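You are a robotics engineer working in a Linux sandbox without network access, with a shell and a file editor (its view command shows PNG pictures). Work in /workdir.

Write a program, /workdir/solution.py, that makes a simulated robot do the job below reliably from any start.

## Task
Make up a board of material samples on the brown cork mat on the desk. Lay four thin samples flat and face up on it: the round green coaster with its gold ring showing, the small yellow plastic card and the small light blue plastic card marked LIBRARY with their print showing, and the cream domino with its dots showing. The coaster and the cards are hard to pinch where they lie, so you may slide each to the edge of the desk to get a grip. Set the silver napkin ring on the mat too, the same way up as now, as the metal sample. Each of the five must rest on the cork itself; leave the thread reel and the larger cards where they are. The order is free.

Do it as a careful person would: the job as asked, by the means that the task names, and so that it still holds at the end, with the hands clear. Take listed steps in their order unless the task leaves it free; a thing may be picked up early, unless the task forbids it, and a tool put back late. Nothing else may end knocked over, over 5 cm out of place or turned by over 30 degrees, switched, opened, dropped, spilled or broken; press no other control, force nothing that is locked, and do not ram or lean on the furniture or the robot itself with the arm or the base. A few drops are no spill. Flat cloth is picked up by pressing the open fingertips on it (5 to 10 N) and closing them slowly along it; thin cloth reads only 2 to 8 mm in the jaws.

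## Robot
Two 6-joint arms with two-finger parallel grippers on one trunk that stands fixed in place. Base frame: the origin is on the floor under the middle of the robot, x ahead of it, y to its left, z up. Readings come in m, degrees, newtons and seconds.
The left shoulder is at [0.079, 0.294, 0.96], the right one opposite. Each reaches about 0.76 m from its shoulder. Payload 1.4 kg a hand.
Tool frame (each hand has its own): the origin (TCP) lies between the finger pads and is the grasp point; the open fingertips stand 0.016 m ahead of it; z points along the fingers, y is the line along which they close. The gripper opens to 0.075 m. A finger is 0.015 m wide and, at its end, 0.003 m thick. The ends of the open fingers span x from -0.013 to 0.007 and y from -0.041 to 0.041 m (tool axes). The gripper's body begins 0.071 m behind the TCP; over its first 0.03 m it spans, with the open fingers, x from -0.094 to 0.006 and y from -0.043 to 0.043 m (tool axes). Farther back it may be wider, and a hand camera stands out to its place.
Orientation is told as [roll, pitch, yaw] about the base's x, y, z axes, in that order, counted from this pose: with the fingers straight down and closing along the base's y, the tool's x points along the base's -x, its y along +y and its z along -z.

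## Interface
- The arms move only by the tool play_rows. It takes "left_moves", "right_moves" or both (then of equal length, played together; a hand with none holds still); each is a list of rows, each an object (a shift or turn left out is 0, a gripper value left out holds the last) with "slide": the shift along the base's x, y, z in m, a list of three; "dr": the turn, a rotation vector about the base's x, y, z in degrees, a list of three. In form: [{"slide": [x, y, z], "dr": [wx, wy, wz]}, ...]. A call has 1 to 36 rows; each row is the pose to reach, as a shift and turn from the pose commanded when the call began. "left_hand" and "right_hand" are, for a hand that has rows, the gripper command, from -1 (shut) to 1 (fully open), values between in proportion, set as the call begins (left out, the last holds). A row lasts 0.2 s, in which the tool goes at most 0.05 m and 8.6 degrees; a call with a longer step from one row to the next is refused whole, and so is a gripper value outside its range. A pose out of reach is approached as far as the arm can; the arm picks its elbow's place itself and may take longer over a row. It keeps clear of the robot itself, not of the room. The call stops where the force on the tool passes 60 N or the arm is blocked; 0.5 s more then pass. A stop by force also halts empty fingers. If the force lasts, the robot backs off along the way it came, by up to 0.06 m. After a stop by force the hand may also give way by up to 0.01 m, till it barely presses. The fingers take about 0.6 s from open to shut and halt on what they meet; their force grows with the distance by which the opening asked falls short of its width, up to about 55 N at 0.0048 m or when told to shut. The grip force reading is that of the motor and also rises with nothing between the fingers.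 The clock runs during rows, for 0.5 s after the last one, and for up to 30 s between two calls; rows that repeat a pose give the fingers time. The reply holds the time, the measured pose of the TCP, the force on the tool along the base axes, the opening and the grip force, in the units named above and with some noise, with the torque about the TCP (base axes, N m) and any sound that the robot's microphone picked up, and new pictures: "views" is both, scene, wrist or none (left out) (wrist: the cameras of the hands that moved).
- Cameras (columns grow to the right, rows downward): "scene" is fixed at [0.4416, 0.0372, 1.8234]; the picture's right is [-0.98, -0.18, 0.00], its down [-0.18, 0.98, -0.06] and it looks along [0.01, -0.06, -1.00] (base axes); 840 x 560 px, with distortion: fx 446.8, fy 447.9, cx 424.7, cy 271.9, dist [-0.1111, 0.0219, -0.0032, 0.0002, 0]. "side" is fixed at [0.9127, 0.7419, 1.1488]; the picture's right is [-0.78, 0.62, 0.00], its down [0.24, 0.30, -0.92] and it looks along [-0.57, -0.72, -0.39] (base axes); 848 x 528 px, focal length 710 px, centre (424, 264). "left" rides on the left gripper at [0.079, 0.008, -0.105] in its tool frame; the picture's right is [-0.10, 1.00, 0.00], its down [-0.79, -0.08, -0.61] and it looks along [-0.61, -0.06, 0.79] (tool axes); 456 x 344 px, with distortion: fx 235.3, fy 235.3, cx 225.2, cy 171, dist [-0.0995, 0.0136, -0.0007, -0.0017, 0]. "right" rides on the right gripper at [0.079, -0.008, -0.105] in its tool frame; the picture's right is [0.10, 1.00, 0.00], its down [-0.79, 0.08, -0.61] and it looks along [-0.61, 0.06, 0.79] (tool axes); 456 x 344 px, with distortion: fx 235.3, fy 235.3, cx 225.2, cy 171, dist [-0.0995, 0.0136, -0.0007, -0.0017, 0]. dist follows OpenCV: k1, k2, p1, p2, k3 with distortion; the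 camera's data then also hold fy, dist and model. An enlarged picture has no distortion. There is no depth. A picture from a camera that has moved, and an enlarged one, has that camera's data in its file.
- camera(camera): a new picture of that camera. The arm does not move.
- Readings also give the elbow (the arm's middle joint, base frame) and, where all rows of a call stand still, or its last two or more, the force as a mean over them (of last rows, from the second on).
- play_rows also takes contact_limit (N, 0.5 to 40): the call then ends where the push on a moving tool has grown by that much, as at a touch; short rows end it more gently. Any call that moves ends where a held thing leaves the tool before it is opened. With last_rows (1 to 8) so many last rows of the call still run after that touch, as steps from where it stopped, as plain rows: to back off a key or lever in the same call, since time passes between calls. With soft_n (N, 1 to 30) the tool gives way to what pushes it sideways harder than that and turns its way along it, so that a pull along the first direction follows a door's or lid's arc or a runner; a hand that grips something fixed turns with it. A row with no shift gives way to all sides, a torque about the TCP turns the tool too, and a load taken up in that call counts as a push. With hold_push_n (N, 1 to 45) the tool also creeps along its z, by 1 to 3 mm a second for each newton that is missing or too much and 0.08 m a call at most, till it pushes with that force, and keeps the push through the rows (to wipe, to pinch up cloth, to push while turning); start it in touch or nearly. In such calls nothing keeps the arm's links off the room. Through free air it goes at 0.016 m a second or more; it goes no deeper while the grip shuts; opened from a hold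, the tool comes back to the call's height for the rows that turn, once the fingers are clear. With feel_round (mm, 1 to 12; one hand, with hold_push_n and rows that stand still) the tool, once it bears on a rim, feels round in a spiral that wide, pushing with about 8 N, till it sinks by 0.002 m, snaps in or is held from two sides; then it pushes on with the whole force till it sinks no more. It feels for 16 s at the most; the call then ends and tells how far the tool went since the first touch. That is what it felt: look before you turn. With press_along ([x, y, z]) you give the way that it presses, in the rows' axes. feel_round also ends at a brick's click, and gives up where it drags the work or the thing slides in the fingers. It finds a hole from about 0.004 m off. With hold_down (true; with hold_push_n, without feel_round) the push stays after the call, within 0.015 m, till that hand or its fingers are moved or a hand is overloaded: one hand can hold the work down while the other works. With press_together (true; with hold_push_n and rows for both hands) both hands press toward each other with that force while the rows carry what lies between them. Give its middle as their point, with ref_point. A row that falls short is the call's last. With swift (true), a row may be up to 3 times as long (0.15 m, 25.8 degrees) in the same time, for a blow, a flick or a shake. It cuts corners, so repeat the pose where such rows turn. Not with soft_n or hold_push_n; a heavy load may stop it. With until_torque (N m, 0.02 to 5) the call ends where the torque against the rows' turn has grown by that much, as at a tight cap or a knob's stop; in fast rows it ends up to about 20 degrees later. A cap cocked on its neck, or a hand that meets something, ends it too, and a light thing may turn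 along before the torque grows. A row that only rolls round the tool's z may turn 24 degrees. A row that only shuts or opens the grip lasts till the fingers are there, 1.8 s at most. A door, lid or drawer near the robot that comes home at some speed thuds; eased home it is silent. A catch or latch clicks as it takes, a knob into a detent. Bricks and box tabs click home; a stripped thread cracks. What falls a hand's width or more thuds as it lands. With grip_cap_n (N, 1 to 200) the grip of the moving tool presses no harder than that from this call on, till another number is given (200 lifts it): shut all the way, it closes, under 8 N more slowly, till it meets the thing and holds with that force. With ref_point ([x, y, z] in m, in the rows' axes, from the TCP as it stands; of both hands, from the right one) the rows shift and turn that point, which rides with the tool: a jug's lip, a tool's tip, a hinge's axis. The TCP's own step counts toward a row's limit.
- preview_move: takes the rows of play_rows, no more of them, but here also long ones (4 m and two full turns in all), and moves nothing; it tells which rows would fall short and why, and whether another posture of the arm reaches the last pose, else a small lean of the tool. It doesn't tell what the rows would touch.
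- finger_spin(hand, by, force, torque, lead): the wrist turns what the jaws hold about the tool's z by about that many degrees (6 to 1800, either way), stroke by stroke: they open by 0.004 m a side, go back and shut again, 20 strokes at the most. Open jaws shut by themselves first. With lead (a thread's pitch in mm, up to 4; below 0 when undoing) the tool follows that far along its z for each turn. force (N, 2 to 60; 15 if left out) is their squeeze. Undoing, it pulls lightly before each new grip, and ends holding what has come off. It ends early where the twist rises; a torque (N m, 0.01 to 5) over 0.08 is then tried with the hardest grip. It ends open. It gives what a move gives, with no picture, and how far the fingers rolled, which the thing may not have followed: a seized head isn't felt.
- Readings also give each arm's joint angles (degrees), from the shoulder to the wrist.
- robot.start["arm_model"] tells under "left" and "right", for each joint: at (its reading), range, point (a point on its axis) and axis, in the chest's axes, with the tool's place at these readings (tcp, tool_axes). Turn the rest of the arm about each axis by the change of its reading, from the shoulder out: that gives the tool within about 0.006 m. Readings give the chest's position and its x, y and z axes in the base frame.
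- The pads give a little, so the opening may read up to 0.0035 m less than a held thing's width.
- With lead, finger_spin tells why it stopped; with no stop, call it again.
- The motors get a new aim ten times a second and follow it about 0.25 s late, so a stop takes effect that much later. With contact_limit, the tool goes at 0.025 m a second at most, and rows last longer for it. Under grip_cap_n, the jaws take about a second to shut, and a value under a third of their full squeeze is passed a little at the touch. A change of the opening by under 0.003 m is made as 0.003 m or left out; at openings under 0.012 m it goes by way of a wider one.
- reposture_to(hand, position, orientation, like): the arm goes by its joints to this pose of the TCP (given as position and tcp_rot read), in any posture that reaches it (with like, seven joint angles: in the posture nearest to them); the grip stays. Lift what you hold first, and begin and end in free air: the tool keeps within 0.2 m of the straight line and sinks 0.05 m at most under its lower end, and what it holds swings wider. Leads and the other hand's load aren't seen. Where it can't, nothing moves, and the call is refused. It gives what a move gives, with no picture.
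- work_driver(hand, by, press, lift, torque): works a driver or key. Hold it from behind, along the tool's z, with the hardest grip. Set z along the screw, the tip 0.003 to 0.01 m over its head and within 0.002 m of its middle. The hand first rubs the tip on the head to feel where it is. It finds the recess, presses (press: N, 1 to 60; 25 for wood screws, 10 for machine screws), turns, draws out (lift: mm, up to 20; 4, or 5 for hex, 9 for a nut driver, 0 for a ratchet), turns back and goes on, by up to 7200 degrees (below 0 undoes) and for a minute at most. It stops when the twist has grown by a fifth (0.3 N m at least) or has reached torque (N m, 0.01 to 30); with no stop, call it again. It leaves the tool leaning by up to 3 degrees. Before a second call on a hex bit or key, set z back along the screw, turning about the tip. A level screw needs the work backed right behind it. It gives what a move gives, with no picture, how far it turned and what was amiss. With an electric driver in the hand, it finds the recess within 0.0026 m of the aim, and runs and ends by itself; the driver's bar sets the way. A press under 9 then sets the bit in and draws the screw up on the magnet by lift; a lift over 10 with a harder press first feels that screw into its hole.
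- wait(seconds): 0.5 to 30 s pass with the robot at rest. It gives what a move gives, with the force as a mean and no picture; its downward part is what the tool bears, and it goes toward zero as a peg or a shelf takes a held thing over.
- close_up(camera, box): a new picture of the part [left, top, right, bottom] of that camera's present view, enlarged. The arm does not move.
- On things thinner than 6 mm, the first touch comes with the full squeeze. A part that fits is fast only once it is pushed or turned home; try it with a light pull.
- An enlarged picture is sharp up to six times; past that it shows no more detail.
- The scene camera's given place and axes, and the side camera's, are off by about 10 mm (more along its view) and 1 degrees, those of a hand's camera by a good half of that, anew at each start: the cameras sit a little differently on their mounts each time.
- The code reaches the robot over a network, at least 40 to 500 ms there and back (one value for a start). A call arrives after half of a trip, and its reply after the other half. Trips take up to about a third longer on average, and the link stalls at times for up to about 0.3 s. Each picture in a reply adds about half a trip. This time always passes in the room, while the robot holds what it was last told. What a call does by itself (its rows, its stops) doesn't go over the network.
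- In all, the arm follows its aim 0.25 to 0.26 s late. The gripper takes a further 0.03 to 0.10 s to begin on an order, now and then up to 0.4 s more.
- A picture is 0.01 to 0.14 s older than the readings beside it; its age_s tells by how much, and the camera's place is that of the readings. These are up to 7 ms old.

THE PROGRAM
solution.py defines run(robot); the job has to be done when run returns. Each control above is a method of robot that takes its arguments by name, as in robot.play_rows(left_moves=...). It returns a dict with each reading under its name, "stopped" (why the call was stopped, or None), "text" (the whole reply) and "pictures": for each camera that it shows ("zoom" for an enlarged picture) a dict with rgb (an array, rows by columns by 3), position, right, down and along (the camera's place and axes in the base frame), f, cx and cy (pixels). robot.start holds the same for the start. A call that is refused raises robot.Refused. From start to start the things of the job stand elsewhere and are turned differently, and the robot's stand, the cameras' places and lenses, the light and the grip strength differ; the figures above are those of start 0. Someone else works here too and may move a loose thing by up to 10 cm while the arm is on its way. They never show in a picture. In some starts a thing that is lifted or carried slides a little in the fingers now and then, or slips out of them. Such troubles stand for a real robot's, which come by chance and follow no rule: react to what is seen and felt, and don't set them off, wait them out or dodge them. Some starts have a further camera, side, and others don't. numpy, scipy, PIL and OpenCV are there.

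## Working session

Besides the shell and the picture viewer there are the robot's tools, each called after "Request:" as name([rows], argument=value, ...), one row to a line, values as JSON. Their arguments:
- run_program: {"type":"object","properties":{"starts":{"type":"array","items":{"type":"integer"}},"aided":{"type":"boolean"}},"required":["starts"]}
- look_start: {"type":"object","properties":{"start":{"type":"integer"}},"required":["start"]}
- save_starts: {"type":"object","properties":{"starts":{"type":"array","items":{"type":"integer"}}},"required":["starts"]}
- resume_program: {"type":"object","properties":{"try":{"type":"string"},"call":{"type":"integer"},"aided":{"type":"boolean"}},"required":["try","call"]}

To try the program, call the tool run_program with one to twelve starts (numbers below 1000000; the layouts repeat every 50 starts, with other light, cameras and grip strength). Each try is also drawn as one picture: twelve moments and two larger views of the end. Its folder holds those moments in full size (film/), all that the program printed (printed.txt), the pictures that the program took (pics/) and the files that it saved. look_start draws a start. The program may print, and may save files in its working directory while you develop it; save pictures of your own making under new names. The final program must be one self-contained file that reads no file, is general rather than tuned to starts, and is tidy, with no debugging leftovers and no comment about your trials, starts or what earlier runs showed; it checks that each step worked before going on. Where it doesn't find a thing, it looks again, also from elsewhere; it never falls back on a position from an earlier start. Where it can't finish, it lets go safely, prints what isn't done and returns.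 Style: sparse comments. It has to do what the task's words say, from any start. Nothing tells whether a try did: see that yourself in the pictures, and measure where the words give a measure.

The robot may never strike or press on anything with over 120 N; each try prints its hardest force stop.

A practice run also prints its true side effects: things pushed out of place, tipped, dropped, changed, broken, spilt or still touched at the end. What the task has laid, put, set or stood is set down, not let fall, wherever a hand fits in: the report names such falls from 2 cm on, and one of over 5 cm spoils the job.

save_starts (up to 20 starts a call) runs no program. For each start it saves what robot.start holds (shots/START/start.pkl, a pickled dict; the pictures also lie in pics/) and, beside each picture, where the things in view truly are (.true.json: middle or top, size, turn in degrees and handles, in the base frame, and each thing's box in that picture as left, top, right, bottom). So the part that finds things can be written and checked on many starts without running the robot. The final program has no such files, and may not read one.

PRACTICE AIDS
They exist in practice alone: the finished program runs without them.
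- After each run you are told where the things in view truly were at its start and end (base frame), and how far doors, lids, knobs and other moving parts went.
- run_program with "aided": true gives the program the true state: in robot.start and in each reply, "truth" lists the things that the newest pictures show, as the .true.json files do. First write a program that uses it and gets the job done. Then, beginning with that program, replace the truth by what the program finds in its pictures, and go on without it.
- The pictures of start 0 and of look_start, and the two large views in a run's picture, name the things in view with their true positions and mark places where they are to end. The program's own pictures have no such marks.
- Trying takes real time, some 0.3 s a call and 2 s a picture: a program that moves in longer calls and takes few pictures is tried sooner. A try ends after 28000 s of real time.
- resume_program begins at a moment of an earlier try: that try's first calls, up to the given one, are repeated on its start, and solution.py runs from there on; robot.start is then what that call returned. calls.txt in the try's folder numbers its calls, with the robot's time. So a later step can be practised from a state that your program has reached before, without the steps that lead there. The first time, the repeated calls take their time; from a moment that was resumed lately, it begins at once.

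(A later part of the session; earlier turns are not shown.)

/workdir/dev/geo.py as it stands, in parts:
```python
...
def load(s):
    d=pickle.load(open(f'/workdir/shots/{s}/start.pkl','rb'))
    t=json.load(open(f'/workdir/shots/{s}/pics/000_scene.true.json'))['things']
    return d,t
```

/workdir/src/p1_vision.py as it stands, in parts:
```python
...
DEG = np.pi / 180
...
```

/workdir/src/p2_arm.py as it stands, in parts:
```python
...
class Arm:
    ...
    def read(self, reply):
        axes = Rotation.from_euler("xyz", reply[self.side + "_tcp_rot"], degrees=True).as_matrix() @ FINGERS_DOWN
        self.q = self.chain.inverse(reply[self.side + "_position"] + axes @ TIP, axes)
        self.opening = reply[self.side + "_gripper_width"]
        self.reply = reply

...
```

```bash
cd /workdir && cat src/p3_desk.py src/p4_plan.py
```

```text
# ---------------------------------------------------------------- the desk

class Desk:
    """The map: the front edge, the things of the job and the clutter, as the scene camera last saw them."""

    def __init__(self, robot):
        self.robot = robot
        view = View.of(robot.start["pictures"]["scene"])
        self.camera = view.origin, view.axes
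        self.things, self.outlines = {}, {}
        self.whole = self.top = self.clutter = self.inward = self.offset = None

    def depth(self, xy):
        return xy[..., :2] @ self.inward - self.offset

    def height_at(self, xy):
        on_mat = "mat" in self.things and distance("mat", self.things["mat"], xy[:2]) < 0
        return DESK + SIZE["mat"][2] * on_mat

    def foot(self, kind):
        return DESK if kind == "mat" else self.height_at(self.things[kind])

    def enlarged(self, xy, reach):
        """A close-up that shows at least reach round a map point."""
        centre, half = self.box(xy, reach)
        box = np.r_[centre - half, centre + half].round().astype(int).tolist()
        picture = self.robot.close_up(camera="scene", box=box)["pictures"]["zoom"]
        return View.of(picture, self.camera, self.whole.white)

    def box(self, xy, reach):
        size = np.array(self.whole.rgb.shape[1::-1])
        half = size / size[1] * reach * self.whole.matrix[0, 0] / (self.camera[0][2] - DESK)
        return np.clip(self.whole.pixel(xy), half, size - half), half

    def tiles(self):
        """Close-ups that together cover the front strip of the desk."""
        xy = grid(np.array([0.55, 0.0]), 0.54, 0.03)
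        xy = xy[(abs(self.depth(xy) - 0.125) < 0.155) & self.whole.shows(self.whole.pixel(xy), 15)]
        centres, half = self.box(xy, 0.21)
        covers = (abs(self.whole.pixel(xy) - centres[:, None]) < 0.95 * half).all(-1)
        missing, views = covers.any(0), []
        while missing.any():
            outermost = np.flatnonzero(missing)[xy[missing, 1].argmin()]
            best = ((covers & missing).sum(1) * covers[:, outermost]).argmax()
            views.append(self.enlarged(xy[best], 0.21))
            missing &= ~covers[best]
        return views

    def survey(self):
        self.whole = View.of(self.robot.camera(camera="scene")["pictures"]["scene"], self.camera)
        first = self.clutter is None
        if first:
            self.locate_edge(from_above([self.whole]))
        views = [self.whole] + self.tiles()
        self.top = from_above(views)
        if first:
            self.locate(self.top, OUTLINED)
            self.level(views)
            self.locate_edge(self.top)
        self.locate(self.top, SIZE)
        self.locate_clutter()
        trace_survey(self)  #D

    def locate_edge(self, top):
        edge = find_edge(top)
        if edge is None:
            raise Setback("the desk's edge isn't to be seen")
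        self.inward, self.offset = edge

    def level(self, views):
        """Corrects the scene camera's tilt and height so that the known shapes come out right."""
        kinds = [kind for kind in OUTLINED if kind in self.things]
        if "mat" not in kinds:
            raise Setback("the mat isn't to be seen")
        origin, axes = self.camera

        def residuals(v):
            camera = origin + v[2] * UP, rot([v[0], v[1], 0]) @ self.top.axes
            misfits = [self.outlines[kind].misfit(v[3 * i + 3:3 * i + 6], self.foot(kind), *camera)
                       for i, kind in enumerate(kinds)]
            return np.concatenate(misfits + [v[:3] / [0.04, 0.04, 0.1]])

        v = robust_fit(residuals, np.concatenate([np.zeros(3)] + [self.things[kind] for kind in kinds])).x
        trace("level", v[:2] / DEG, v[2])  #D
        self.camera = origin + v[2] * UP, rot([v[0], v[1], 0]) @ axes
        for view in views:
            view.origin, view.axes = self.camera
        self.top = from_above(views)

    def find(self, top, kind):
        def on_desk(xy):
            return 0 < self.depth(xy) < 0.38

        if kind == "domino":
            return find_domino(top, self.height_at)
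        if kind == "ring":
            return find_ring(top, self.height_at, on_desk)
        if kind == "reel":
            return find_reel(top, on_desk)
        found = find_outlined(top, kind, (lambda xy: DESK) if kind == "mat" else self.height_at)
        if found is None:
            return None
        self.outlines[kind] = found[1]
        return found[0]

    def locate(self, top, kinds):
        for kind in kinds:
            self.things[kind] = self.find(top, kind)
            if self.things[kind] is None:
                del self.things[kind]

    def locate_clutter(self):
        """The distance to whatever else is dark or colourful on the desk, as the scene camera sees it."""
        light, red, yellow = self.top.tones
        mask = morph((light < -0.6) | (np.hypot(red, yellow) > 0.3), cv2.MORPH_OPEN, 7)
        along = turned(self.inward, np.pi / 2)
        front = np.array([(self.offset + d) * self.inward + s * along for d, s in ((0.02, -1), (0.02, 1), (-1, 1), (-1, -1))])
        known = np.zeros_like(mask)
        cv2.fillPoly(known, [self.top.pixel(front).astype(np.int32)], 1)
        for kind, pose in self.things.items():
            uv = np.vstack([self.top.pixel(rim(kind, pose), self.foot(kind) + z) for z in (0, SIZE[kind][2])])
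            cv2.fillConvexPoly(known, cv2.convexHull(uv.astype(np.int32)), 1)
        mask &= (morph(known, cv2.MORPH_DILATE, 11) == 0) & morph(self.top.rgb.any(2), cv2.MORPH_CLOSE, 31)
        self.clutter = cv2.distanceTransform(1 - morph(mask, cv2.MORPH_OPEN, 5), cv2.DIST_L2, 3) * MAP_RES

    def room_to_clutter(self, points):
        uv = np.clip(self.top.pixel(points[..., :2], np.minimum(points[..., 2], DESK + 0.05)), 0,
                     np.array(self.clutter.shape[::-1]) - 1).astype(int)
        return np.maximum(self.clutter[uv[..., 1], uv[..., 0]] - 0.004, points[..., 2] - DESK - 0.052)

    def room_to_things(self, points, skip=()):
        room = self.room_to_clutter(points)
        for kind, pose in self.things.items():
            if kind not in skip:
                above = points[..., 2] - self.foot(kind) - SIZE[kind][2]
                room = np.minimum(room, np.maximum(distance(kind, pose, points[..., :2]), above))
        return room

    def room_to_desk(self, points):
        above = points[..., 2] - DESK
        return np.minimum(np.maximum(-self.depth(points), above), above + 0.05)

    def room(self, tip, axes, opening, skip=()):
        """The hand's least distance from everything but the skipped things and the desk at the fingertips."""
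        fingers, body = (tip[..., None, :] + part @ axes.swapaxes(-1, -2) for part in hand_points(opening))
        shanks = fingers[..., hand_points(opening)[0][:, 2] < -0.05, :]
        return np.min([self.room_to_things(fingers, skip).min(-1), self.room_to_desk(shanks).min(-1),
                       self.room_to_things(body).min(-1), self.room_to_desk(body).min(-1)], 0)

    def sight(self, arm):
        """Registers the arm by the outlines in its camera; returns the things seen where the map has them."""
        tip, axes = arm.pose
        view = View.of(arm.picture(), arm.model.camera(tip, axes))
        settled = len(arm.model.fixes) >= 4
        spread = np.repeat([0.004, 0.015] if settled else [0.03, 0.08], 3)
        outlines = []
        for kind in OUTLINED:
            if kind in self.things:
                near = [contour for contour in view.blobs(kind) if abs(np.median(
                    distance(kind, self.things[kind], view.ground(contour[::4])))) < 0.01 + 2 * spread[0]]
                if near:
                    outlines.append(Outline(view, kind, max(near, key=cv2.contourArea)))
        outlines = [outline for outline in outlines if outline.count >= 15]
        if not outlines:
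            trace("sight: nothing")  #D
            return []

        def misfits(v):
            camera = arm.model.camera(tip + v[:3], rot(v[3:]) @ axes)
            return [outline.misfit(self.things[outline.kind], self.foot(outline.kind), *camera) for outline in outlines]

        fit = robust_fit(lambda v: np.concatenate(misfits(v) + [0.3 * v / spread]), np.zeros(6))
        agreed = [outline.kind for outline, e in zip(outlines, misfits(fit.x)) if (abs(e) < 1).mean() > 0.6]
        trace("sight", arm.side, [(o.kind, o.count, round(float((abs(e) < 1).mean()), 2)) for o, e in zip(outlines, misfits(fit.x))], fit.x[:3] * 1000, fit.x[3:] / DEG)  #D
        if (abs(fit.fun) < 1).mean() < 0.7 or (abs(fit.x) > 2 * spread).any():
            return []
        arm.model.learn(arm.q, arm.way, tip + fit.x[:3], rot(fit.x[3:]) @ axes, fit.jac[:-6].T @ fit.jac[:-6])
        return agreed


# ---------------------------------------------------------------- planning

SLACK = 4 * DEG
INSET = 0.010  # how far inside the edge the middle of an overhanging thing stays
REACH = {"coaster": 0.735, "yellow card": 0.72, "blue card": 0.72, "domino": 0.64, "ring": 0.64}


def combinations(*ranges):
    return [axis.ravel() for axis in np.meshgrid(*ranges, indexing="ij")]


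def gaps(kind, poses, other, pose):
    """The gap between a thing at each of many poses and another thing; below zero where they overlap."""
    if kind in ROUND:
        return distance(other, pose, poses[..., :2]) - SIZE[kind][0] / 2
    if other in ROUND:
        return distance(kind, poses, pose[:2]) - SIZE[other][0] / 2
    c, s = abs(np.cos(poses[..., 2:] - pose[2])), abs(np.sin(poses[..., 2:] - pose[2]))
    a, b = np.array(SIZE[kind][:2]) / 2, np.array(SIZE[other][:2]) / 2
    apart = poses[..., :2] - pose[:2]
    return np.maximum((abs(turned(apart, -poses[..., 2])) - a - c * b - s * b[::-1]).max(-1),
                      (abs(turned(apart, -pose[2])) - b - c * a - s * a[::-1]).max(-1))


def extent(kind, poses, angle):
    """How far a thing reaches from its middle in the direction of angle."""
    if kind in ROUND:
        return SIZE[kind][0] / 2 + 0 * (poses[..., 2] - angle)
    return abs(heading(angle - poses[..., 2])) @ SIZE[kind][:2] / 2


def border(kind, poses, mat):
    """How much cork shows round a thing at its narrowest; below zero where it sticks out."""
    reach = np.stack([extent(kind, poses, mat[2] + turn) for turn in (0, np.pi / 2)], -1)
    return (np.array(SIZE["mat"][:2]) / 2 - abs(turned(poses[..., :2] - mat[:2], -mat[2])) - reach).min(-1)


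@dataclass
class Hold:
    """How a hand stands to a thing: fingertips at offset and heading at turn in the thing's own axes."""
    kind: str
    offset: np.ndarray
    turn: float
    pitch: float
    roll: float
    span: float  # a flat thing's reach into the jaws, or a thick one's width between them
    score: float

    def at(self, pose, z, pitch=None):
        return (point(pose[..., :2] + turned(self.offset, pose[..., 2]), z),
                attitude(pose[..., 2] + self.turn, self.pitch if pitch is None else pitch, self.roll))

    @property
    def ahead(self):
        """How far the thing stands out beyond the fingertips."""
        return float(extent(self.kind, np.zeros(3), self.turn) - self.offset @ heading(self.turn))


def best_clear(score, room_of, wanted, least, batch=120):
    """The index and worth of the best candidate once the room round it counts too; None if all are too tight."""
    order = np.argsort(-score)[:np.isfinite(score).sum()]
    best = None
    for first in range(0, len(order), batch):
        some = order[first:first + batch]
        if best and best[1] >= score[some[0]]:
            break
        room = room_of(some)
        worth = np.where(room > least, score[some] - np.maximum(1 - room / wanted, 0), -np.inf)
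        if worth.max() > (best[1] if best else -np.inf):
            best = some[worth.argmax()], worth.max()
    return best


def plan_pinch(desk, arm, kind, pose):
    """The best way to take a thing that overhangs the edge by its faces."""
    across = np.arctan2(desk.inward[1], desk.inward[0])
    yaw, pitch, roll, aside = combinations(across + np.arange(-56, 57, 8) * DEG, np.arange(10, 41, 5) * DEG,
                                           [-np.pi / 2, np.pi / 2], np.arange(-0.04, 0.041, 0.005))
    axes, level = attitude(yaw, pitch, roll), attitude(yaw, 0.0, roll)[:, :2].swapaxes(1, 2)
    face = hand_points(0)[0]
    face = face[face[:, 1] == 0]
    standoff = 0.0035 + (face[face[:, 2] > -0.03] @ axes[:, :2].swapaxes(1, 2) @ desk.inward).max(1)
    xy = pose[:2] - np.outer(desk.depth(pose) + standoff, desk.inward) + np.outer(aside, turned(desk.inward, np.pi / 2))
    pad = np.column_stack(combinations(np.linspace(-0.009, 0.007, 5), [0], np.linspace(-0.022, 0, 8)))
    overlap = np.clip(0.3 - distance(kind, pose, xy[:, None] + pad @ level) / 0.004, 0, 1).mean(1)
    lever = turned(pose[:2] - xy, -yaw)
    tips = point(xy, DESK - 0.003)
    behind = tips - point(0.05 * heading(yaw), 0.0)
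    slack = np.min([arm.slack(tip, axes) for tip in (tips, behind, behind + 0.08 * UP, tips + 0.06 * UP)], 0)
    score = overlap - abs(lever[:, 1]) / 0.08 - pitch / (80 * DEG)
    score[(slack < SLACK) | (overlap < 0.35)] = -np.inf
    best = best_clear(score, lambda i: np.minimum(desk.room(tips[i], axes[i], 0.04, (kind,)),
                                                  desk.room(behind[i], axes[i], 0.02, (kind,))), 0.015, 0.003)
    if best is None:
        return None
    i = best[0]
    edge = (rim(kind, pose, 96) - xy[i]) @ level[i].T
    under = (edge[:, 0] < 0.009) & (edge[:, 0] > edge[:, 2] - 0.008)
    return Hold(kind, turned(xy[i] - pose[:2], -pose[2]), yaw[i] - pose[2], pitch[i], roll[i],
                -edge[under, 2].min(), best[1])


def plan_grasp(desk, arm, kind, pose):
    """The best way to take the domino or the ring by its sides."""
    turns = np.arange(0, 360, 6 if kind in ROUND else 90) * DEG
    turn, pitch, back = combinations(turns, np.arange(44, 91, 2) * DEG, [0.0] if kind in ROUND else [-0.008, 0, 0.008])
    span = 2 * extent(kind, np.zeros(3), turn + np.pi / 2)
    forward = 0.012 * np.cos(pitch) if kind in ROUND else 0.004 * np.cos(pitch) - back * (span < 0.03)
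    offset = forward[:, None] * heading(turn)
    tips = point(pose[:2] + turned(offset, pose[2]), desk.height_at(pose) + grasp_height(kind, pitch))
    axes = attitude(pose[2] + turn, pitch)
    slack = np.minimum(arm.slack(tips, axes), arm.slack(*approach(tips, axes)))
    score = -abs(pitch - 62 * DEG) / (40 * DEG) - span / 0.1 - abs(arm.model.joints(tips, axes)[:, 5]) / 4 - abs(back) / 0.08
    score[slack < SLACK] = -np.inf

    def room(some):
        return np.array([desk.room(tips[i], axes[i], span[i] + 0.018, (kind, "mat")) for i in some])

    def room_off_mat(some):
        return np.array([desk.room(tips[i], axes[i], span[i] + 0.018, (kind,)) for i in some])

    best = best_clear(score, room if desk.height_at(pose) > DESK else room_off_mat, 0.014, 0.001)
    return best and Hold(kind, offset[best[0]], turn[best[0]], pitch[best[0]], 0.0, span[best[0]], best[1])


def grasp_height(kind, pitch):
    """The fingertips' height over the foot of a thing that is held by its sides."""
    return (0.006 if kind == "ring" else 0.0005) + 0.005 * np.cos(pitch)


def approach(tip, axes, height=0.05):
    return tip + height * UP - 0.6 * height * axes[..., 2] * [1, 1, 0], axes


def path_gap(desk, kind, stops):
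    """The least gap to other things on a slide through stops, forgiving those that are tight at its start."""
    poses = np.vstack([np.linspace(a, b, 2 + int(norm(b - a) / 0.006)) for a, b in zip(stops, stops[1:])])
    lines = [gaps(kind, poses, other, pose) for other, pose in desk.things.items()
             if other != kind and not (other == "mat" and desk.height_at(stops[0]) > DESK)]
    lines.append(desk.room_to_clutter(point(rim(kind, poses[:, None]), DESK)).min(1))
    allowance = np.maximum(0.02 - 0.25 * norm(poses - poses[0]), 0)
    return min((line + np.minimum(allowance, max(0.012 - line[0], 0))).min() for line in lines)


def plan_press(desk, arm, kind, stops):
    """How the shut fingertips can bear on a thing all along a slide through stops."""
    pose = stops[0]
    yaw, pitch, roll = combinations(np.arange(-90, 91, 10) * DEG, np.arange(30, 91, 5) * DEG, [-np.pi / 2, 0, np.pi / 2])
    axes = attitude(yaw, pitch, roll)
    spot = 0.012 * desk.inward * (kind in FLAT and desk.depth(stops[-1]) < 0.03)
    lead = spot + (0.004 * (roll == 0) * np.minimum(3 * np.cos(pitch), 1))[:, None] * heading(yaw)
    path = np.vstack([np.linspace(a, b, 2 + int(norm(b - a) / 0.03)) for a, b in zip(stops, stops[1:])])
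    tips = point(path[:, None, :2] + lead, desk.height_at(pose) + SIZE[kind][2])
    slack = np.minimum(arm.slack(tips - 0.01 * UP, axes), arm.slack(*approach(tips, axes))).min(0)
    score = -abs(pitch - 80 * DEG) / (50 * DEG) - abs(roll) / 3 - abs(arm.model.joints(tips[0], axes)[:, 5]) / 4
    score[slack < SLACK] = -np.inf
    best = best_clear(score, lambda i: desk.room(tips[:, i], axes[i], 0, (kind, "mat")).min(0), 0.015, 0.003, 30)
    return best and Hold(kind, turned(lead[best[0]], -pose[2]), yaw[best[0]] - pose[2], pitch[best[0]], roll[best[0]],
                         0.0, best[1])


def plan_slide_to_edge(desk, arm, kind):
    """The stops and the press of the best slide to a place where the thing can be pinched."""
    pose = desk.things[kind]
    nearest = pose - np.r_[(desk.depth(pose) - INSET) * desk.inward, 0]
    best, plan = -np.inf, None
    for aside in sorted(np.arange(-0.24, 0.241, 0.015), key=abs):
        end = nearest + np.r_[aside * turned(desk.inward, np.pi / 2), 0]
        if 0.85 - norm(end - pose) / 0.6 < best:
            break
        routes = [[pose, end]]
        if path_gap(desk, kind, routes[0]) < 0.008:
            routes += [[pose, np.r_[xy, pose[2]], end] for xy in grid((pose + end)[:2] / 2, 0.09, 0.03)
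                       if desk.depth(xy) > 0.03]
        rooms = np.array([path_gap(desk, kind, stops) for stops in routes])
        worth = [-norm(np.diff(stops, axis=0)).sum() / 0.6 - 0.1 * (len(stops) - 2) for stops in routes]
        worth = np.where(rooms > 0.003, worth - np.maximum(1 - rooms / 0.012, 0), -np.inf)
        if worth.max() + 0.85 <= best:
            continue
        pinch = plan_pinch(desk, arm, kind, end)
        if pinch and worth.max() + pinch.score > best:
            press = plan_press(desk, arm, kind, routes[worth.argmax()])
            if press:
                best, plan = worth.max() + pinch.score, (routes[worth.argmax()], press)
    return plan


def plan_place(desk, arm, hold, later):
    """The pose on the mat and the hand's pitch that leave the most room all round, also for the later things."""
    mat, top = desk.things["mat"], DESK + SIZE["mat"][2]
    spots = mat[:2] + turned(np.column_stack(combinations(np.linspace(-0.108, 0.108, 37), np.linspace(-0.072, 0.072, 25))), mat[2])

    def crowding(room):
        return np.exp(-np.maximum(room, -0.03) / 0.006)

    def choices(kind, yaws):
        poses = np.column_stack([np.repeat(spots, len(yaws), 0), np.tile(yaws, len(spots))])
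        rooms = [border(kind, poses, mat) + 0.003, desk.depth(poses) - extent(kind, poses, 0.0) + 0.015]
        rooms += [gaps(kind, poses, other, pose) for other, pose in desk.things.items()
                  if other not in ("mat", hold.kind) and (kind == hold.kind or other not in later)]
        keep = np.min(rooms, 0) > 0.003
        return poses[keep], crowding(np.array(rooms)).sum(0)[keep]

    poses, cost = choices(hold.kind, np.arange(-90, 91, 7.5) * DEG - hold.turn)
    pitches = np.full(len(poses), np.nan)
    flat = hold.kind in FLAT
    z = top + (0.005 if flat else grasp_height(hold.kind, hold.pitch))
    for pitch in np.array([42, 37, 32]) * DEG if flat else [hold.pitch]:
        tips, axes = hold.at(poses, z, pitch)
        behind = tips - 0.05 * flat * axes[..., 2] * [1, 1, 0]
        slack = np.min([arm.slack(tips, axes), arm.slack(tips + 0.04 * UP, axes), arm.slack(*approach(behind, axes))], 0)
        pitches[slack > SLACK + 3 * DEG] = pitch
    cost = np.nan_to_num(cost + 0.3 * flat * (pitches - 32 * DEG), nan=np.inf)
    cost += 0.03 * abs(np.arctan2(*heading(poses[:, 2] - desk.things[hold.kind][2]).T[::-1]))
    options = {hold.kind: (poses, cost)}
    for kind, other_arm in later.items():
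        others, other_cost = choices(kind, mat[2] + np.array([0] if kind in ROUND else [0, np.pi / 2]))
        if len(others):
            options[kind] = others, other_cost + crowding(REACH[kind] + 0.01 - norm(others[:, :2] - other_arm.chain.base[:2]))

    def costs(kind, layout):
        return options[kind][1] + sum(crowding(gaps(kind, options[kind][0], other, options[other][0][i]))
                                      for other, i in layout.items() if other != kind)

    def room(some):
        tips, axes = hold.at(poses[some], z, pitches[some])
        if flat:
            return np.min([desk.room(tips - back * axes[..., 2] * [1, 1, 0], axes, 0, (hold.kind, "mat"))
                           for back in (0, hold.span)], 0)
        return desk.room(tips, axes, hold.span + 0.012, (hold.kind, "mat"))

    if not np.isfinite(cost).any():
        return None
    random, layouts = np.random.default_rng(0), []
    for _ in range(1 + 12 * len(later)):
        layout = {kind: random.integers(len(poses)) for kind, (poses, _) in options.items()}
        for kind in 4 * list(random.permutation(list(options))):
            layout[kind] = costs(kind, layout).argmin()
        layouts.append((sum(costs(kind, layout)[i] + options[kind][1][i] for kind, i in layout.items()), layout))
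    total, layout = min(layouts, key=lambda entry: entry[0])
    best = best_clear(-2 * costs(hold.kind, layout), room, 0.008, -0.001)
    trace("layout", total / 2, best, {k: options[k][0][i].round(3) for k, i in layout.items()})  #D
    return best and (poses[best[0]], pitches[best[0]])
```

```bash
cd /workdir && cat src/p5_job.py dev/tail.py dev/build.sh
```

```text
# ---------------------------------------------------------------- the job

class Job:
    def __init__(self, robot):
        self.robot, self.desk = robot, Desk(robot)
        self.arms = [Arm(robot, "left"), Arm(robot, "right")]

    def travel(self, arm, goal, opening=None):
        """Swings the empty hand to goal joints, arching over what is in the way."""
        def path_at(s):
            return arm.q + np.outer(s, goal - arm.q) - np.outer(np.sin(np.pi * s), [0, arch, 0, 0, 0, 0])

        s = np.linspace(0, 1, 31)
        for arch in np.arange(0, 25, 3) * DEG:
            if self.desk.clutter is None:
                break
            tips, axes = arm.model.pose(path_at(s))
            fingers = tips[:, None] + hand_points(OPEN)[0] @ axes.swapaxes(1, 2)
            room = np.minimum(self.desk.room(tips, axes, OPEN), self.desk.room_to_desk(fingers).min(1))
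            wanted = np.minimum(0.03, np.minimum(room[0] + 0.05 * s, room[-1] + 0.05 * (1 - s)) - 0.004)
            if (room > wanted).all() and arm.chain.slack(path_at(s)).min() > 0:
                break
        trace("travel", arm.side, goal / DEG, "arch", arch / DEG)  #D
        arm.play(arm.eased(path_at, 0.04), opening, learn=0.15)

    def park(self, arm):
        if abs(arm.q - arm.rest).max() > 4 * DEG:
            self.travel(arm, arm.rest, OPEN)

    def register(self, arm):
        """Shows the hand camera the mat and the flat things from many postures."""
        desk = self.desk
        targets = [desk.things["mat"]] + [desk.things[kind] for kind in FLAT
                                          if kind in desk.things and self.arm_for(kind) is arm]
        yaw, pitch, roll, away, target = combinations(np.arange(-75, 76, 15) * DEG, np.arange(25, 91, 13) * DEG,
                                                      np.arange(-90, 91, 45) * DEG, [0.27, 0.34, 0.42], range(len(targets)))
        axes = attitude(yaw, pitch, roll)
        gaze = axes @ arm.model.mount[1] @ [0, -0.35, 0.94]
        tips = point(np.array(targets)[target, :2], DESK) - away[:, None] * gaze - axes @ arm.model.mount[0]
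        qs = arm.model.joints(tips, axes)
        usable = (arm.chain.slack(qs) > 8 * DEG) & (tips[:, 2] > DESK + 0.125) & (gaze[:, 2] < -0.6)
        usable &= tips[:, 1] * arm.outward > -0.12
        qs, away, target = qs[usable], away[usable], target[usable]
        visited, mounted = [], False
        while len(arm.model.fixes) < 8 or not mounted:
            if len(visited) > 16:
                raise Setback(f"the {arm.side} arm couldn't be registered to the desk")
            if visited:
                novelty = norm((qs[:, None] - qs[visited]) * [2, 1, 1, 1, 1, 0.7]).min(1)
            else:
                novelty = away - abs(qs[:, 4:]).sum(1)
            visited.append((novelty - 10 * (target > 0) * (len(arm.model.fixes) < 3)).argmax())
            self.travel(arm, qs[visited[-1]], OPEN)
            mounted = mounted or arm.find_mount()
            if mounted:
                desk.sight(arm)
        trace("registered", arm.model.values[:3] * 1000, arm.model.values[3:] / DEG)  #D

    def arm_for(self, kind):
        return min(self.arms, key=lambda arm: norm(self.desk.things[kind][:2] - arm.chain.base[:2]))

    def hover(self, arm, tip, axes, opening):
        self.travel(arm, arm.model.joints(tip, axes), opening)
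        return self.desk.sight(arm)

    def slide(self, arm, stops, press):
        """Drags a thing through stops under the shut fingertips."""
        kind = press.kind
        z = self.desk.foot(kind) + SIZE[kind][2] + 0.004 * np.cos(press.pitch)
        tip, axes = press.at(stops[0], z)
        trace("SLIDE", kind, np.array(stops), press)  #D
        self.hover(arm, *approach(tip, axes), OPEN)
        arm.reach(tip + 0.01 * UP, axes, within=0.003, opening=0, grip_cap_n=20)
        sunk = -0.010 * UP
        arm.line(tip + sunk, axes, step=0.006)
        trace("pressed", (arm.pose[0] - tip) * 1000)  #D
        peek(tip)  #D
        for start, end in zip(stops, stops[1:]):
            tip = press.at(end, z)[0]
            arm.line(tip + sunk, axes, step=0.008, start=(press.at(start, z)[0] + sunk, axes))
            trace("slid", (arm.pose[0] - tip) * 1000)  #D
        peek(tip)  #D
        arm.line(tip + 0.015 * UP, axes, step=0.008, start=(tip + sunk, axes))
        arm.line(*approach(tip, axes), step=0.025)

    def pinch(self, arm, hold):
        """Takes an overhanging thing by its faces and tips it up about its far side."""
        kind, thickness = hold.kind, SIZE[hold.kind][2]
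        rise = hold.span * np.tan(hold.pitch)
        tip, axes = hold.at(self.desk.things[kind], DESK + (thickness - rise) / 2)
        back = -axes[:, 2] * [1, 1, 0] / np.cos(hold.pitch)
        behind = tip + min(hold.span + 0.018, 0.05) * back
        snug = rise * np.cos(hold.pitch) + thickness
        trace("PINCH", hold, tip, arm.model.joints(tip, axes) / DEG)  #D
        self.hover(arm, behind + 0.08 * UP, axes, OPEN)
        arm.reach(behind, axes, within=0.003, opening=snug + 0.026, step=0.02)
        arm.reach(tip, axes)
        peek(tip)  #D
        arm.grip(max(snug + 0.005, 0.013), rows=2, grip_cap_n=200)
        lifted = point(tip[:2], DESK + thickness / 2 + hold.ahead * np.sin(hold.pitch))
        arm.play(arm.straight(arm.pose, (lifted, axes))(np.array([0.6, 0.9, 1, 1])), opening=0)
        peek(tip)  #D
        trace("pinched", arm.opening, (arm.pose[0] - lifted) * 1000)  #D
        arm.line(lifted + 0.015 * UP - 0.02 * back, axes)
        peek(tip)  #D

    def grasp(self, arm, hold):
        """Takes the domino or the ring by its sides."""
        kind = hold.kind
        tip, axes = hold.at(self.desk.things[kind], self.desk.foot(kind) + grasp_height(kind, hold.pitch))
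        trace("GRASP", hold, tip, arm.model.joints(tip, axes) / DEG)  #D
        self.hover(arm, *approach(tip, axes, 0.07), hold.span + 0.018)
        arm.reach(tip + (SIZE[kind][2] + 0.003) * UP, axes, within=0.003)
        arm.reach(tip, axes, within=0.002)
        arm.grip(0, rows=6, grip_cap_n=25)
        peek(tip)  #D
        trace("grasped", arm.opening, (arm.pose[0] - tip) * 1000)  #D
        arm.line(tip + 0.02 * UP, axes)

    def carry(self, arm, hold, tip, axes):
        goal = arm.model.joints(tip, axes)
        arm.play(arm.eased(lambda s: arm.q + np.outer(s, goal - arm.q) - np.outer(np.sin(np.pi * s), [0, 0.05, 0, 0, 0, 0]), 0.025))

    def lay(self, arm, hold, pose, pitch):
        """Rests a pinched thing's far side on the mat, then lowers its near side off the under finger."""
        top, thickness = DESK + SIZE["mat"][2], SIZE[hold.kind][2]
        tip, axes = hold.at(pose, top, pitch)
        forward, normal = axes[:, 2] * [1, 1, 0] / np.cos(pitch), axes[:, 1] * np.sign(axes[2, 1])
        touching = tip + hold.ahead * (forward - axes[:, 2]) + thickness / 2 * normal
        trace("LAY", pose, pitch / DEG, arm.model.joints(tip, axes) / DEG)  #D
        self.carry(arm, hold, touching + 0.02 * UP, axes)
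        self.desk.enlarged(tip[:2], 0.12); arm.picture()  #D
        arm.reach(touching, axes, within=0.002)
        peek(tip)  #D
        opening = 0.03
        under = (opening / 2 + 0.003) * normal
        arm.play(arm.straight(arm.pose, (tip + under + 0.003 * UP, axes))(np.array([0.2, 0.5, 0.8, 1, 1])), opening=opening)
        peek(tip)  #D
        arm.line(tip + under + 0.003 * UP - (hold.span + 0.012) * forward, axes, step=0.006)
        peek(tip)  #D
        arm.line(*approach(*arm.pose), step=0.025)

    def stand(self, arm, hold, pose, pitch):
        """Sets down a thing that is held by its sides."""
        tip, axes = hold.at(pose, DESK + SIZE["mat"][2] + grasp_height(hold.kind, pitch))
        trace("STAND", pose, arm.model.joints(tip, axes) / DEG)  #D
        self.carry(arm, hold, tip + 0.025 * UP, axes)
        arm.reach(tip + 0.008 * UP, axes, within=0.002)
        arm.line(tip - 0.001 * UP, axes, step=0.004)
        peek(tip)  #D
        arm.grip(hold.span + 0.012)
        arm.line(tip + 0.04 * UP, axes)

    def move_to_mat(self, kind, later):
        desk, arm = self.desk, self.arm_for(kind)
        if kind in FLAT:
            self.slide(arm, *plan_slide_to_edge(desk, arm, kind))
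            self.park(arm)
            desk.survey()
            trace("depth", desk.depth(desk.things[kind]))  #D
        hold = (plan_pinch if kind in FLAT else plan_grasp)(desk, arm, kind, desk.things[kind])
        if hold is None:
            raise Setback("no hold")
        place = plan_place(desk, arm, hold, {other: self.arm_for(other) for other in later})
        (self.pinch if kind in FLAT else self.grasp)(arm, hold)
        (self.lay if kind in FLAT else self.stand)(arm, hold, *place)

    def work(self):
        for arm in self.arms:
            self.park(arm)
        self.desk.survey()
        for arm in self.arms:
            self.register(arm)
            self.park(arm)
        for i, kind in enumerate(SAMPLES):
            try:
                self.move_to_mat(kind, SAMPLES[i + 1:])
            except Setback as setback:
                trace("SETBACK", setback)  #D
            for arm in self.arms:
                self.park(arm)
            self.desk.survey()


def run(robot):
    Job(robot).work()


# ---- development hooks
import pickle, time, traceback
np.set_printoptions(precision=4, suppress=True, linewidth=250)
_T = open("trace.txt", "w"); _S = {"n": 0, "t": 0}
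def _f(a):
    if isinstance(a, (np.ndarray, float, np.floating)):
        a = np.asarray(a, float); return str(np.round(a, 4 if a.size and np.nanmax(abs(a)) < 1.0 else 2))
    return str(a)
def trace(*a, level=1):
    _T.write(("" if level == 1 else "~") + f"[{_S['n']}] " + " ".join(map(_f, a)) + "\n"); _T.flush()
def trace_reply(arm):
    r = arm.reply; s = arm.side
    x = [l for l in r["text"].split("\n") if not l.startswith(("left_", "right_", "chest", "time")) and "allow a turn" not in l and "mean" not in l]
    trace("  play", s, r["time_s"], arm.pose[0], "w", arm.opening, r[s + "_grasp_force"], "F", r[s + "_contact_force"], *x, level=1 if x else 2)
def trace_survey(desk):
    trace("survey", desk.inward, desk.offset, " ".join(f"{k}:{p[0]:.3f},{p[1]:.3f},{p[2]/DEG:.0f}" for k, p in desk.things.items()))
    im = desk.top.rgb[..., ::-1].copy(); im[(desk.clutter > 0) & (desk.clutter < 0.0015)] = (0, 255, 0)
    for k, p in desk.things.items():
        cv2.polylines(im, [desk.top.pixel(rim(k, p), desk.foot(k) + SIZE[k][2]).round().astype(np.int32)], True, (255, 0, 0), 1)
    n, o = desk.inward, desk.offset
    cv2.polylines(im, [desk.top.pixel(np.array([[(o - n[1] * y) / n[0], y] for y in (-.7, .7)])).round().astype(np.int32)], True, (0, 0, 255), 1)
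    cv2.imwrite(f"map{_S['n']:03d}.jpg", im)
    t = desk.top; pickle.dump((cv2.imencode(".png", t.rgb)[1], t.origin, t.axes, t.matrix, t.white, dict(desk.things), n, o, _S.get("truth")), open(f"top{_S['n']:03d}.pkl", "wb"))
def peek(P, half=70):
    r = _S["robot"]
    if not PEEK or "side" not in r.start["pictures"]: return
    v = View.of(r.start["pictures"]["side"]); u, w = v.pixel(np.asarray(P[:2]), P[2])
    half = int(min(170, half * 0.6 / norm(v.origin - P)))
    u = int(np.clip(u, half * 1.6, 847 - half * 1.6)); w = int(np.clip(w, half, 527 - half))
    r.close_up(camera="side", box=[int(u - half * 1.6), w - half, int(u + half * 1.6), w + half]); trace("peek")
class _Spy:
    def __init__(s, r): s._r = r; s.start = r.start; s.Refused = r.Refused
    def __getattr__(s, name):
        def call(**kw):
            out = getattr(s._r, name)(**kw); _S["n"] += 1
            if out.get("truth"):
                for x in out["truth"]:
                    if x["name"] in ("coaster", "cork mat", "expired card", "domino", "napkin ring"):
                        key = (x["name"], tuple(x["centre"]), x.get("yaw"), x.get("tilt"))
                        if key not in _S: _S[key] = 1; trace("    TRUE", *key)
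            return out
        return call
_run = run
def run(robot):
    _S["robot"] = _Spy(robot); t = time.process_time()
    try: _run(_S["robot"])
    except Exception: trace("CRASH", traceback.format_exc()); raise
    finally: trace("cpu", time.process_time() - t)
#!/bin/bash
# build.sh dev|peek|final
cd /workdir
if [ "$1" = final ]; then cat src/p?_*.py | grep -v '#D$' > solution.py
else (cat src/p?_*.py dev/tail.py; [ "$1" = peek ] && echo "PEEK = True" || echo "PEEK = False"; echo "$2") > solution.py; fi
python3 -m py_compile solution.py && wc -l solution.py
```

```bash
cd /workdir && ls runs runs/005_start0 && grep -v '^~' runs/005_start0/trace.txt | cut -c1-260 | tail -40; python3 - <<'E'
import pickle,json
s=pickle.load(open('shots/0/start.pkl','rb'))
print(s.keys()); print(s['arm_model']['left'])
print(open('shots/0/pics/000_scene.true.json').read()[:2500])
E
```

```text
runs:
003_start0
004_start0
004_start23
004_start33
004_start9
005_start0

runs/005_start0:
calls.txt
film
film.png
map008.jpg
pics
printed.txt
solution.py
top008.pkl
trace.txt
[1]     TRUE cork mat (0.533, 0.127, 0.739) -84.0 0
[1]     TRUE expired card (0.526, -0.356, 0.736) 12.0 0
[1]     TRUE expired card (0.462, 0.38, 0.736) 26.0 0
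[1]     TRUE domino (0.706, -0.109, 0.74) 115.0 0
[1]     TRUE napkin ring (0.593, 0.345, 0.75) 139.0 0
[1] travel right [-49.42 -91.67  99.34  72.37   0.77  -4.35] arch 0.0
[8] level [-0.1856 -0.2297] 0.0194
[8] survey [0.9976 0.0686] 0.4358 mat:0.523,0.125,96 coaster:0.547,-0.134,0 yellow card:0.518,-0.358,12 blue card:0.452,0.378,26 domino:0.697,-0.111,-64 ring:0.582,0.343,0 reel:0.670,-0.195,0
[8] travel left [-21.54 -66.06  52.32  90.34   1.47  -6.38] arch 0.0
[10] mount left [-7.8   1.42  1.61] 0.0004
[11] sight left [('mat', 126, 1.0), ('coaster', 37, 1.0), ('yellow card', 27, 1.0)] [-15.85  -6.09   3.67] [-2.36 -1.7  -2.34]
[11] travel left [ -35.21 -131.82  151.42   19.65   15.8    77.23] arch 0.0
[13] sight left [('mat', 98, 1.0), ('coaster', 27, 1.0)] [-0.55 -1.14  2.87] [ 0.9658 -0.6395 -0.0549]
[13] travel left [-20.97 -97.57 128.12  20.05   3.75 -94.64] arch 0.0
[16] sight left [('mat', 120, 1.0)] [-1.69 -2.06 -0.23] [-0.0175  0.1915 -0.1153]
[16] travel left [  54.42 -111.56  119.85   65.49  -36.1   109.22] arch 0.0
[18] sight left [('mat', 68, 1.0), ('blue card', 40, 0.7)] [-0.99  2.48  0.4 ] [ 0.0761 -0.6529  0.2044]
[18] travel left [  38.78 -135.41  132.92   59.82  -23.21  -58.02] arch 0.0
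[19]   play left 42.5 [0.2301 0.3844 0.9385] w 0.075 0.0 F [-0.3, 1.6, 1.8] left hand out of reach, approached as far as the arm can: row 17 (row 17: the arm would meet the robot's body; short by 0.01 m and 10.0 degrees)
[19] CRASH Traceback (most recent call last):
  File "solution.py", line 1301, in run
    try: _run(_S["robot"])
         ~~~~^^^^^^^^^^^^^
  File "solution.py", line 1253, in run
    Job(robot).work()
    ~~~~~~~~~~~~~~~^^
  File "solution.py", line 1240, in work
    self.register(arm)
    ~~~~~~~~~~~~~^^^^^
  File "solution.py", line 1120, in register
    self.travel(arm, qs[visited[-1]], OPEN)
    ~~~~~~~~~~~^^^^^^^^^^^^^^^^^^^^^^^^^^^^
  File "solution.py", line 1091, in travel
    arm.play(arm.eased(path_at, 0.04), opening, learn=0.15)
    ~~~~~~~~^^^^^^^^^^^^^^^^^^^^^^^^^^^^^^^^^^^^^^^^^^^^^^^
  File "solution.py", line 568, in play
    raise Setback(f"the {self.side} arm stopped short: {self.reply['stopped'] or 'out of reach'}")
<run_path>.Setback: the left arm stopped short: out of reach

[19] cpu 6.28
dict_keys(['stopped', 'text', 'time_s', 'left_position', 'left_tcp_rot', 'left_contact_force', 'left_wrist_torque', 'left_gripper_width', 'left_grasp_force', 'left_joint angles', 'left_elbow', 'right_position', 'right_tcp_rot', 'right_contact_force', 'right_wrist_torque', 'right_gripper_width', 'right_grasp_force', 'right_joint angles', 'right_elbow', 'chest position', 'chest axes', 'pictures', 'arm_model'])
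{'at': [18.18, 17.36, 0.0, 98.05, 64.54, 90.41, 18.16], 'range': [[-148.0, 173.0], [-88.0, 118.0], [0.0, 0.0], [2.0, 175.0], [-88.0, 88.0], [2.0, 178.0], [-118.0, 118.0]], 'point': [[0.06, 0.3, -0.0409], [0.079, 0.2937, 0.0], [0.079, 0.2937, 0.0], [0.1538, 0.2692, 0.252], [0.3885, 0.1921, 0.2011], [0.4261, 0.1798, 0.1271], [0.3887, 0.1923, 0.0918]], 'axis': [[0.0, 0.0, -1.0], [0.312, 0.9501, 0.0], [0.0, 0.0, 0.0], [0.312, 0.9501, 0.0], [0.312, 0.9501, 0.0], [0.9501, -0.312, 0.0009], [-0.0031, -0.0065, 1.0]], 'slides': [False, False, False, False, False, False, False], 'tcp': [0.3451, 0.1932, -0.0394], 'tool_axes': [[-1.0, 0.0003, -0.0031], [0.0002, 1.0, 0.0065], [0.0031, 0.0065, -1.0]]}
{"time_s": 0.0, "things": [{"name": "coaster", "centre": [0.555, -0.132, 0.739], "size": [0.096, 0.096, 0.006], "yaw": 90.0, "tilt": 0, "foot_top_z": [0.736, 0.742], "box": [379, 207, 417, 245]}, {"name": "cork mat", "centre": [0.533, 0.127, 0.739], "size": [0.26, 0.19, 0.007], "yaw": -84.0, "tilt": 0, "foot_top_z": [0.736, 0.743], "box": [344, 275, 430, 384]}, {"name": "expired card", "centre": [0.526, -0.356, 0.736], "size": [0.085, 0.054, 0.001], "yaw": 12.0, "tilt": 0, "foot_top_z": [0.736, 0.737], "box": [408, 132, 442, 153]}, {"name": "expired card", "centre": [0.462, 0.38, 0.736], "size": [0.085, 0.054, 0.001], "yaw": 26.0, "tilt": 0, "foot_top_z": [0.736, 0.737], "box": [377, 421, 416, 451]}, {"name": "domino", "centre": [0.706, -0.109, 0.74], "size": [0.048, 0.024, 0.008], "yaw": 115.0, "tilt": 0, "foot_top_z": [0.736, 0.744], "box": [329, 213, 343, 234]}, {"name": "napkin ring", "centre": [0.593, 0.345, 0.75], "size": [0.045, 0.045, 0.028], "yaw": 139.0, "tilt": 0, "foot_top_z": [0.736, 0.764], "box": [337, 403, 357, 424]}]}
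```

View /workdir/start0/pics/000_side.png

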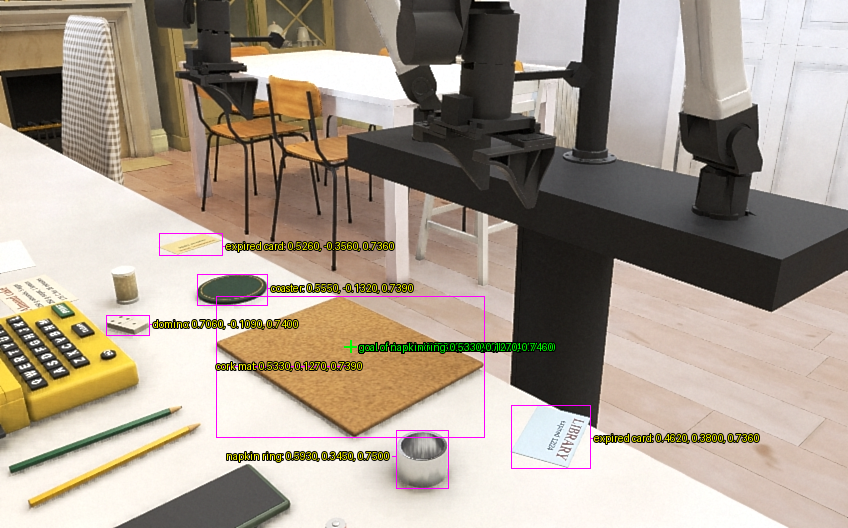

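```bash
cd /workdir && python3 - <<'E'
import re
p='src/p5_job.py'; s=open(p).read()
s=s.replace("""        usable &= tips[:, 1] * arm.outward > -0.12
""","""        usable &= (tips[:, 1] * arm.outward > -0.12) & (tips[:, 0] > 0.33) & (qs[:, 1] > -115 * DEG)
""")
open(p,'w').write(s)
E
dev/build.sh peek
```

```text
1305 solution.py
```

Request:
run_program(starts=[0], aided=true)

```text
start 0: the program crashed; ended at 179 s after 73 calls; force stops 0; side effects: coaster tipped; coaster on the floor; coaster was dropped, not set down; coaster was let fall 72 cm into its place; picture: runs/006_start0/film.png
truly, at the start (base frame, m): coaster middle [0.555, -0.132, 0.739], turned 90.0 degrees; cork mat middle [0.533, 0.127, 0.739], turned -84.0 degrees; expired card middle [0.526, -0.356, 0.736], turned 12.0 degrees; expired card middle [0.462, 0.38, 0.736], turned 26.0 degrees; domino middle [0.706, -0.109, 0.74], turned 115.0 degrees; napkin ring middle [0.593, 0.345, 0.75], turned 139.0 degrees
truly, at the end (base frame, m): coaster middle [0.399, -0.145, 0.004], turned 100.0 degrees; cork mat middle [0.533, 0.127, 0.739], turned -84.0 degrees; expired card middle [0.526, -0.356, 0.736], turned 12.0 degrees; expired card middle [0.462, 0.38, 0.736], turned 26.0 degrees; domino middle [0.706, -0.109, 0.74], turned 115.0 degrees; napkin ring middle [0.593, 0.345, 0.75], turned 139.0 degrees
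truly, parts that move: label printer power button slides from 0 (shut) to 2 (open) mm: -0 at the start, -0 to -0 on the way, -0 at the end; label printer z key slides from 0 (shut) to 2 (open) mm: -0 at the start, -0 to -0 on the way, -0 at the end; label printer x key slides from 0 (shut) to 2 (open) mm: -0 at the start, -0 to -0 on the way, -0 at the end; label printer a key slides from 0 (shut) to 2 (open) mm: -0 at the start, -0 to -0 on the way, -0 at the end; label printer clear button slides from 0 (shut) to 2 (open) mm: -0 at the start, -0 to -0 on the way, -0 at the end; label printer c key slides from 0 (shut) to 2 (open) mm: -0 at the start, -0 to -0 on the way, -0 at the end; label printer s key slides from 0 (shut) to 2 (open) mm: -0 at the start, -0 to -0 on the way, -0 at the end; label printer v key slides from 0 (shut) to 2 (open) mm: -0 at the start, -0 to -0 on the way, -0 at the end
Traceback (most recent call last):
  File "solution.py", line 1301, in run
    try: _run(_S["robot"])
         ~~~~^^^^^^^^^^^^^
  File "solution.py", line 1253, in run
    Job(robot).work()
    ~~~~~~~~~~~~~~~^^
  File "solution.py", line 1244, in work
    self.move_to_mat(kind, SAMPLES[i + 1:])
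    ~~~~~~~~~~~~~~~~^^^^^^^^^^^^^^^^^^^^^^^
  File "solution.py", line 1227, in move_to_mat
    trace("depth", desk.depth(desk.things[kind]))  #D
                              ~~~~~~~~~~~^^^^^^
KeyError: 'coaster'
```

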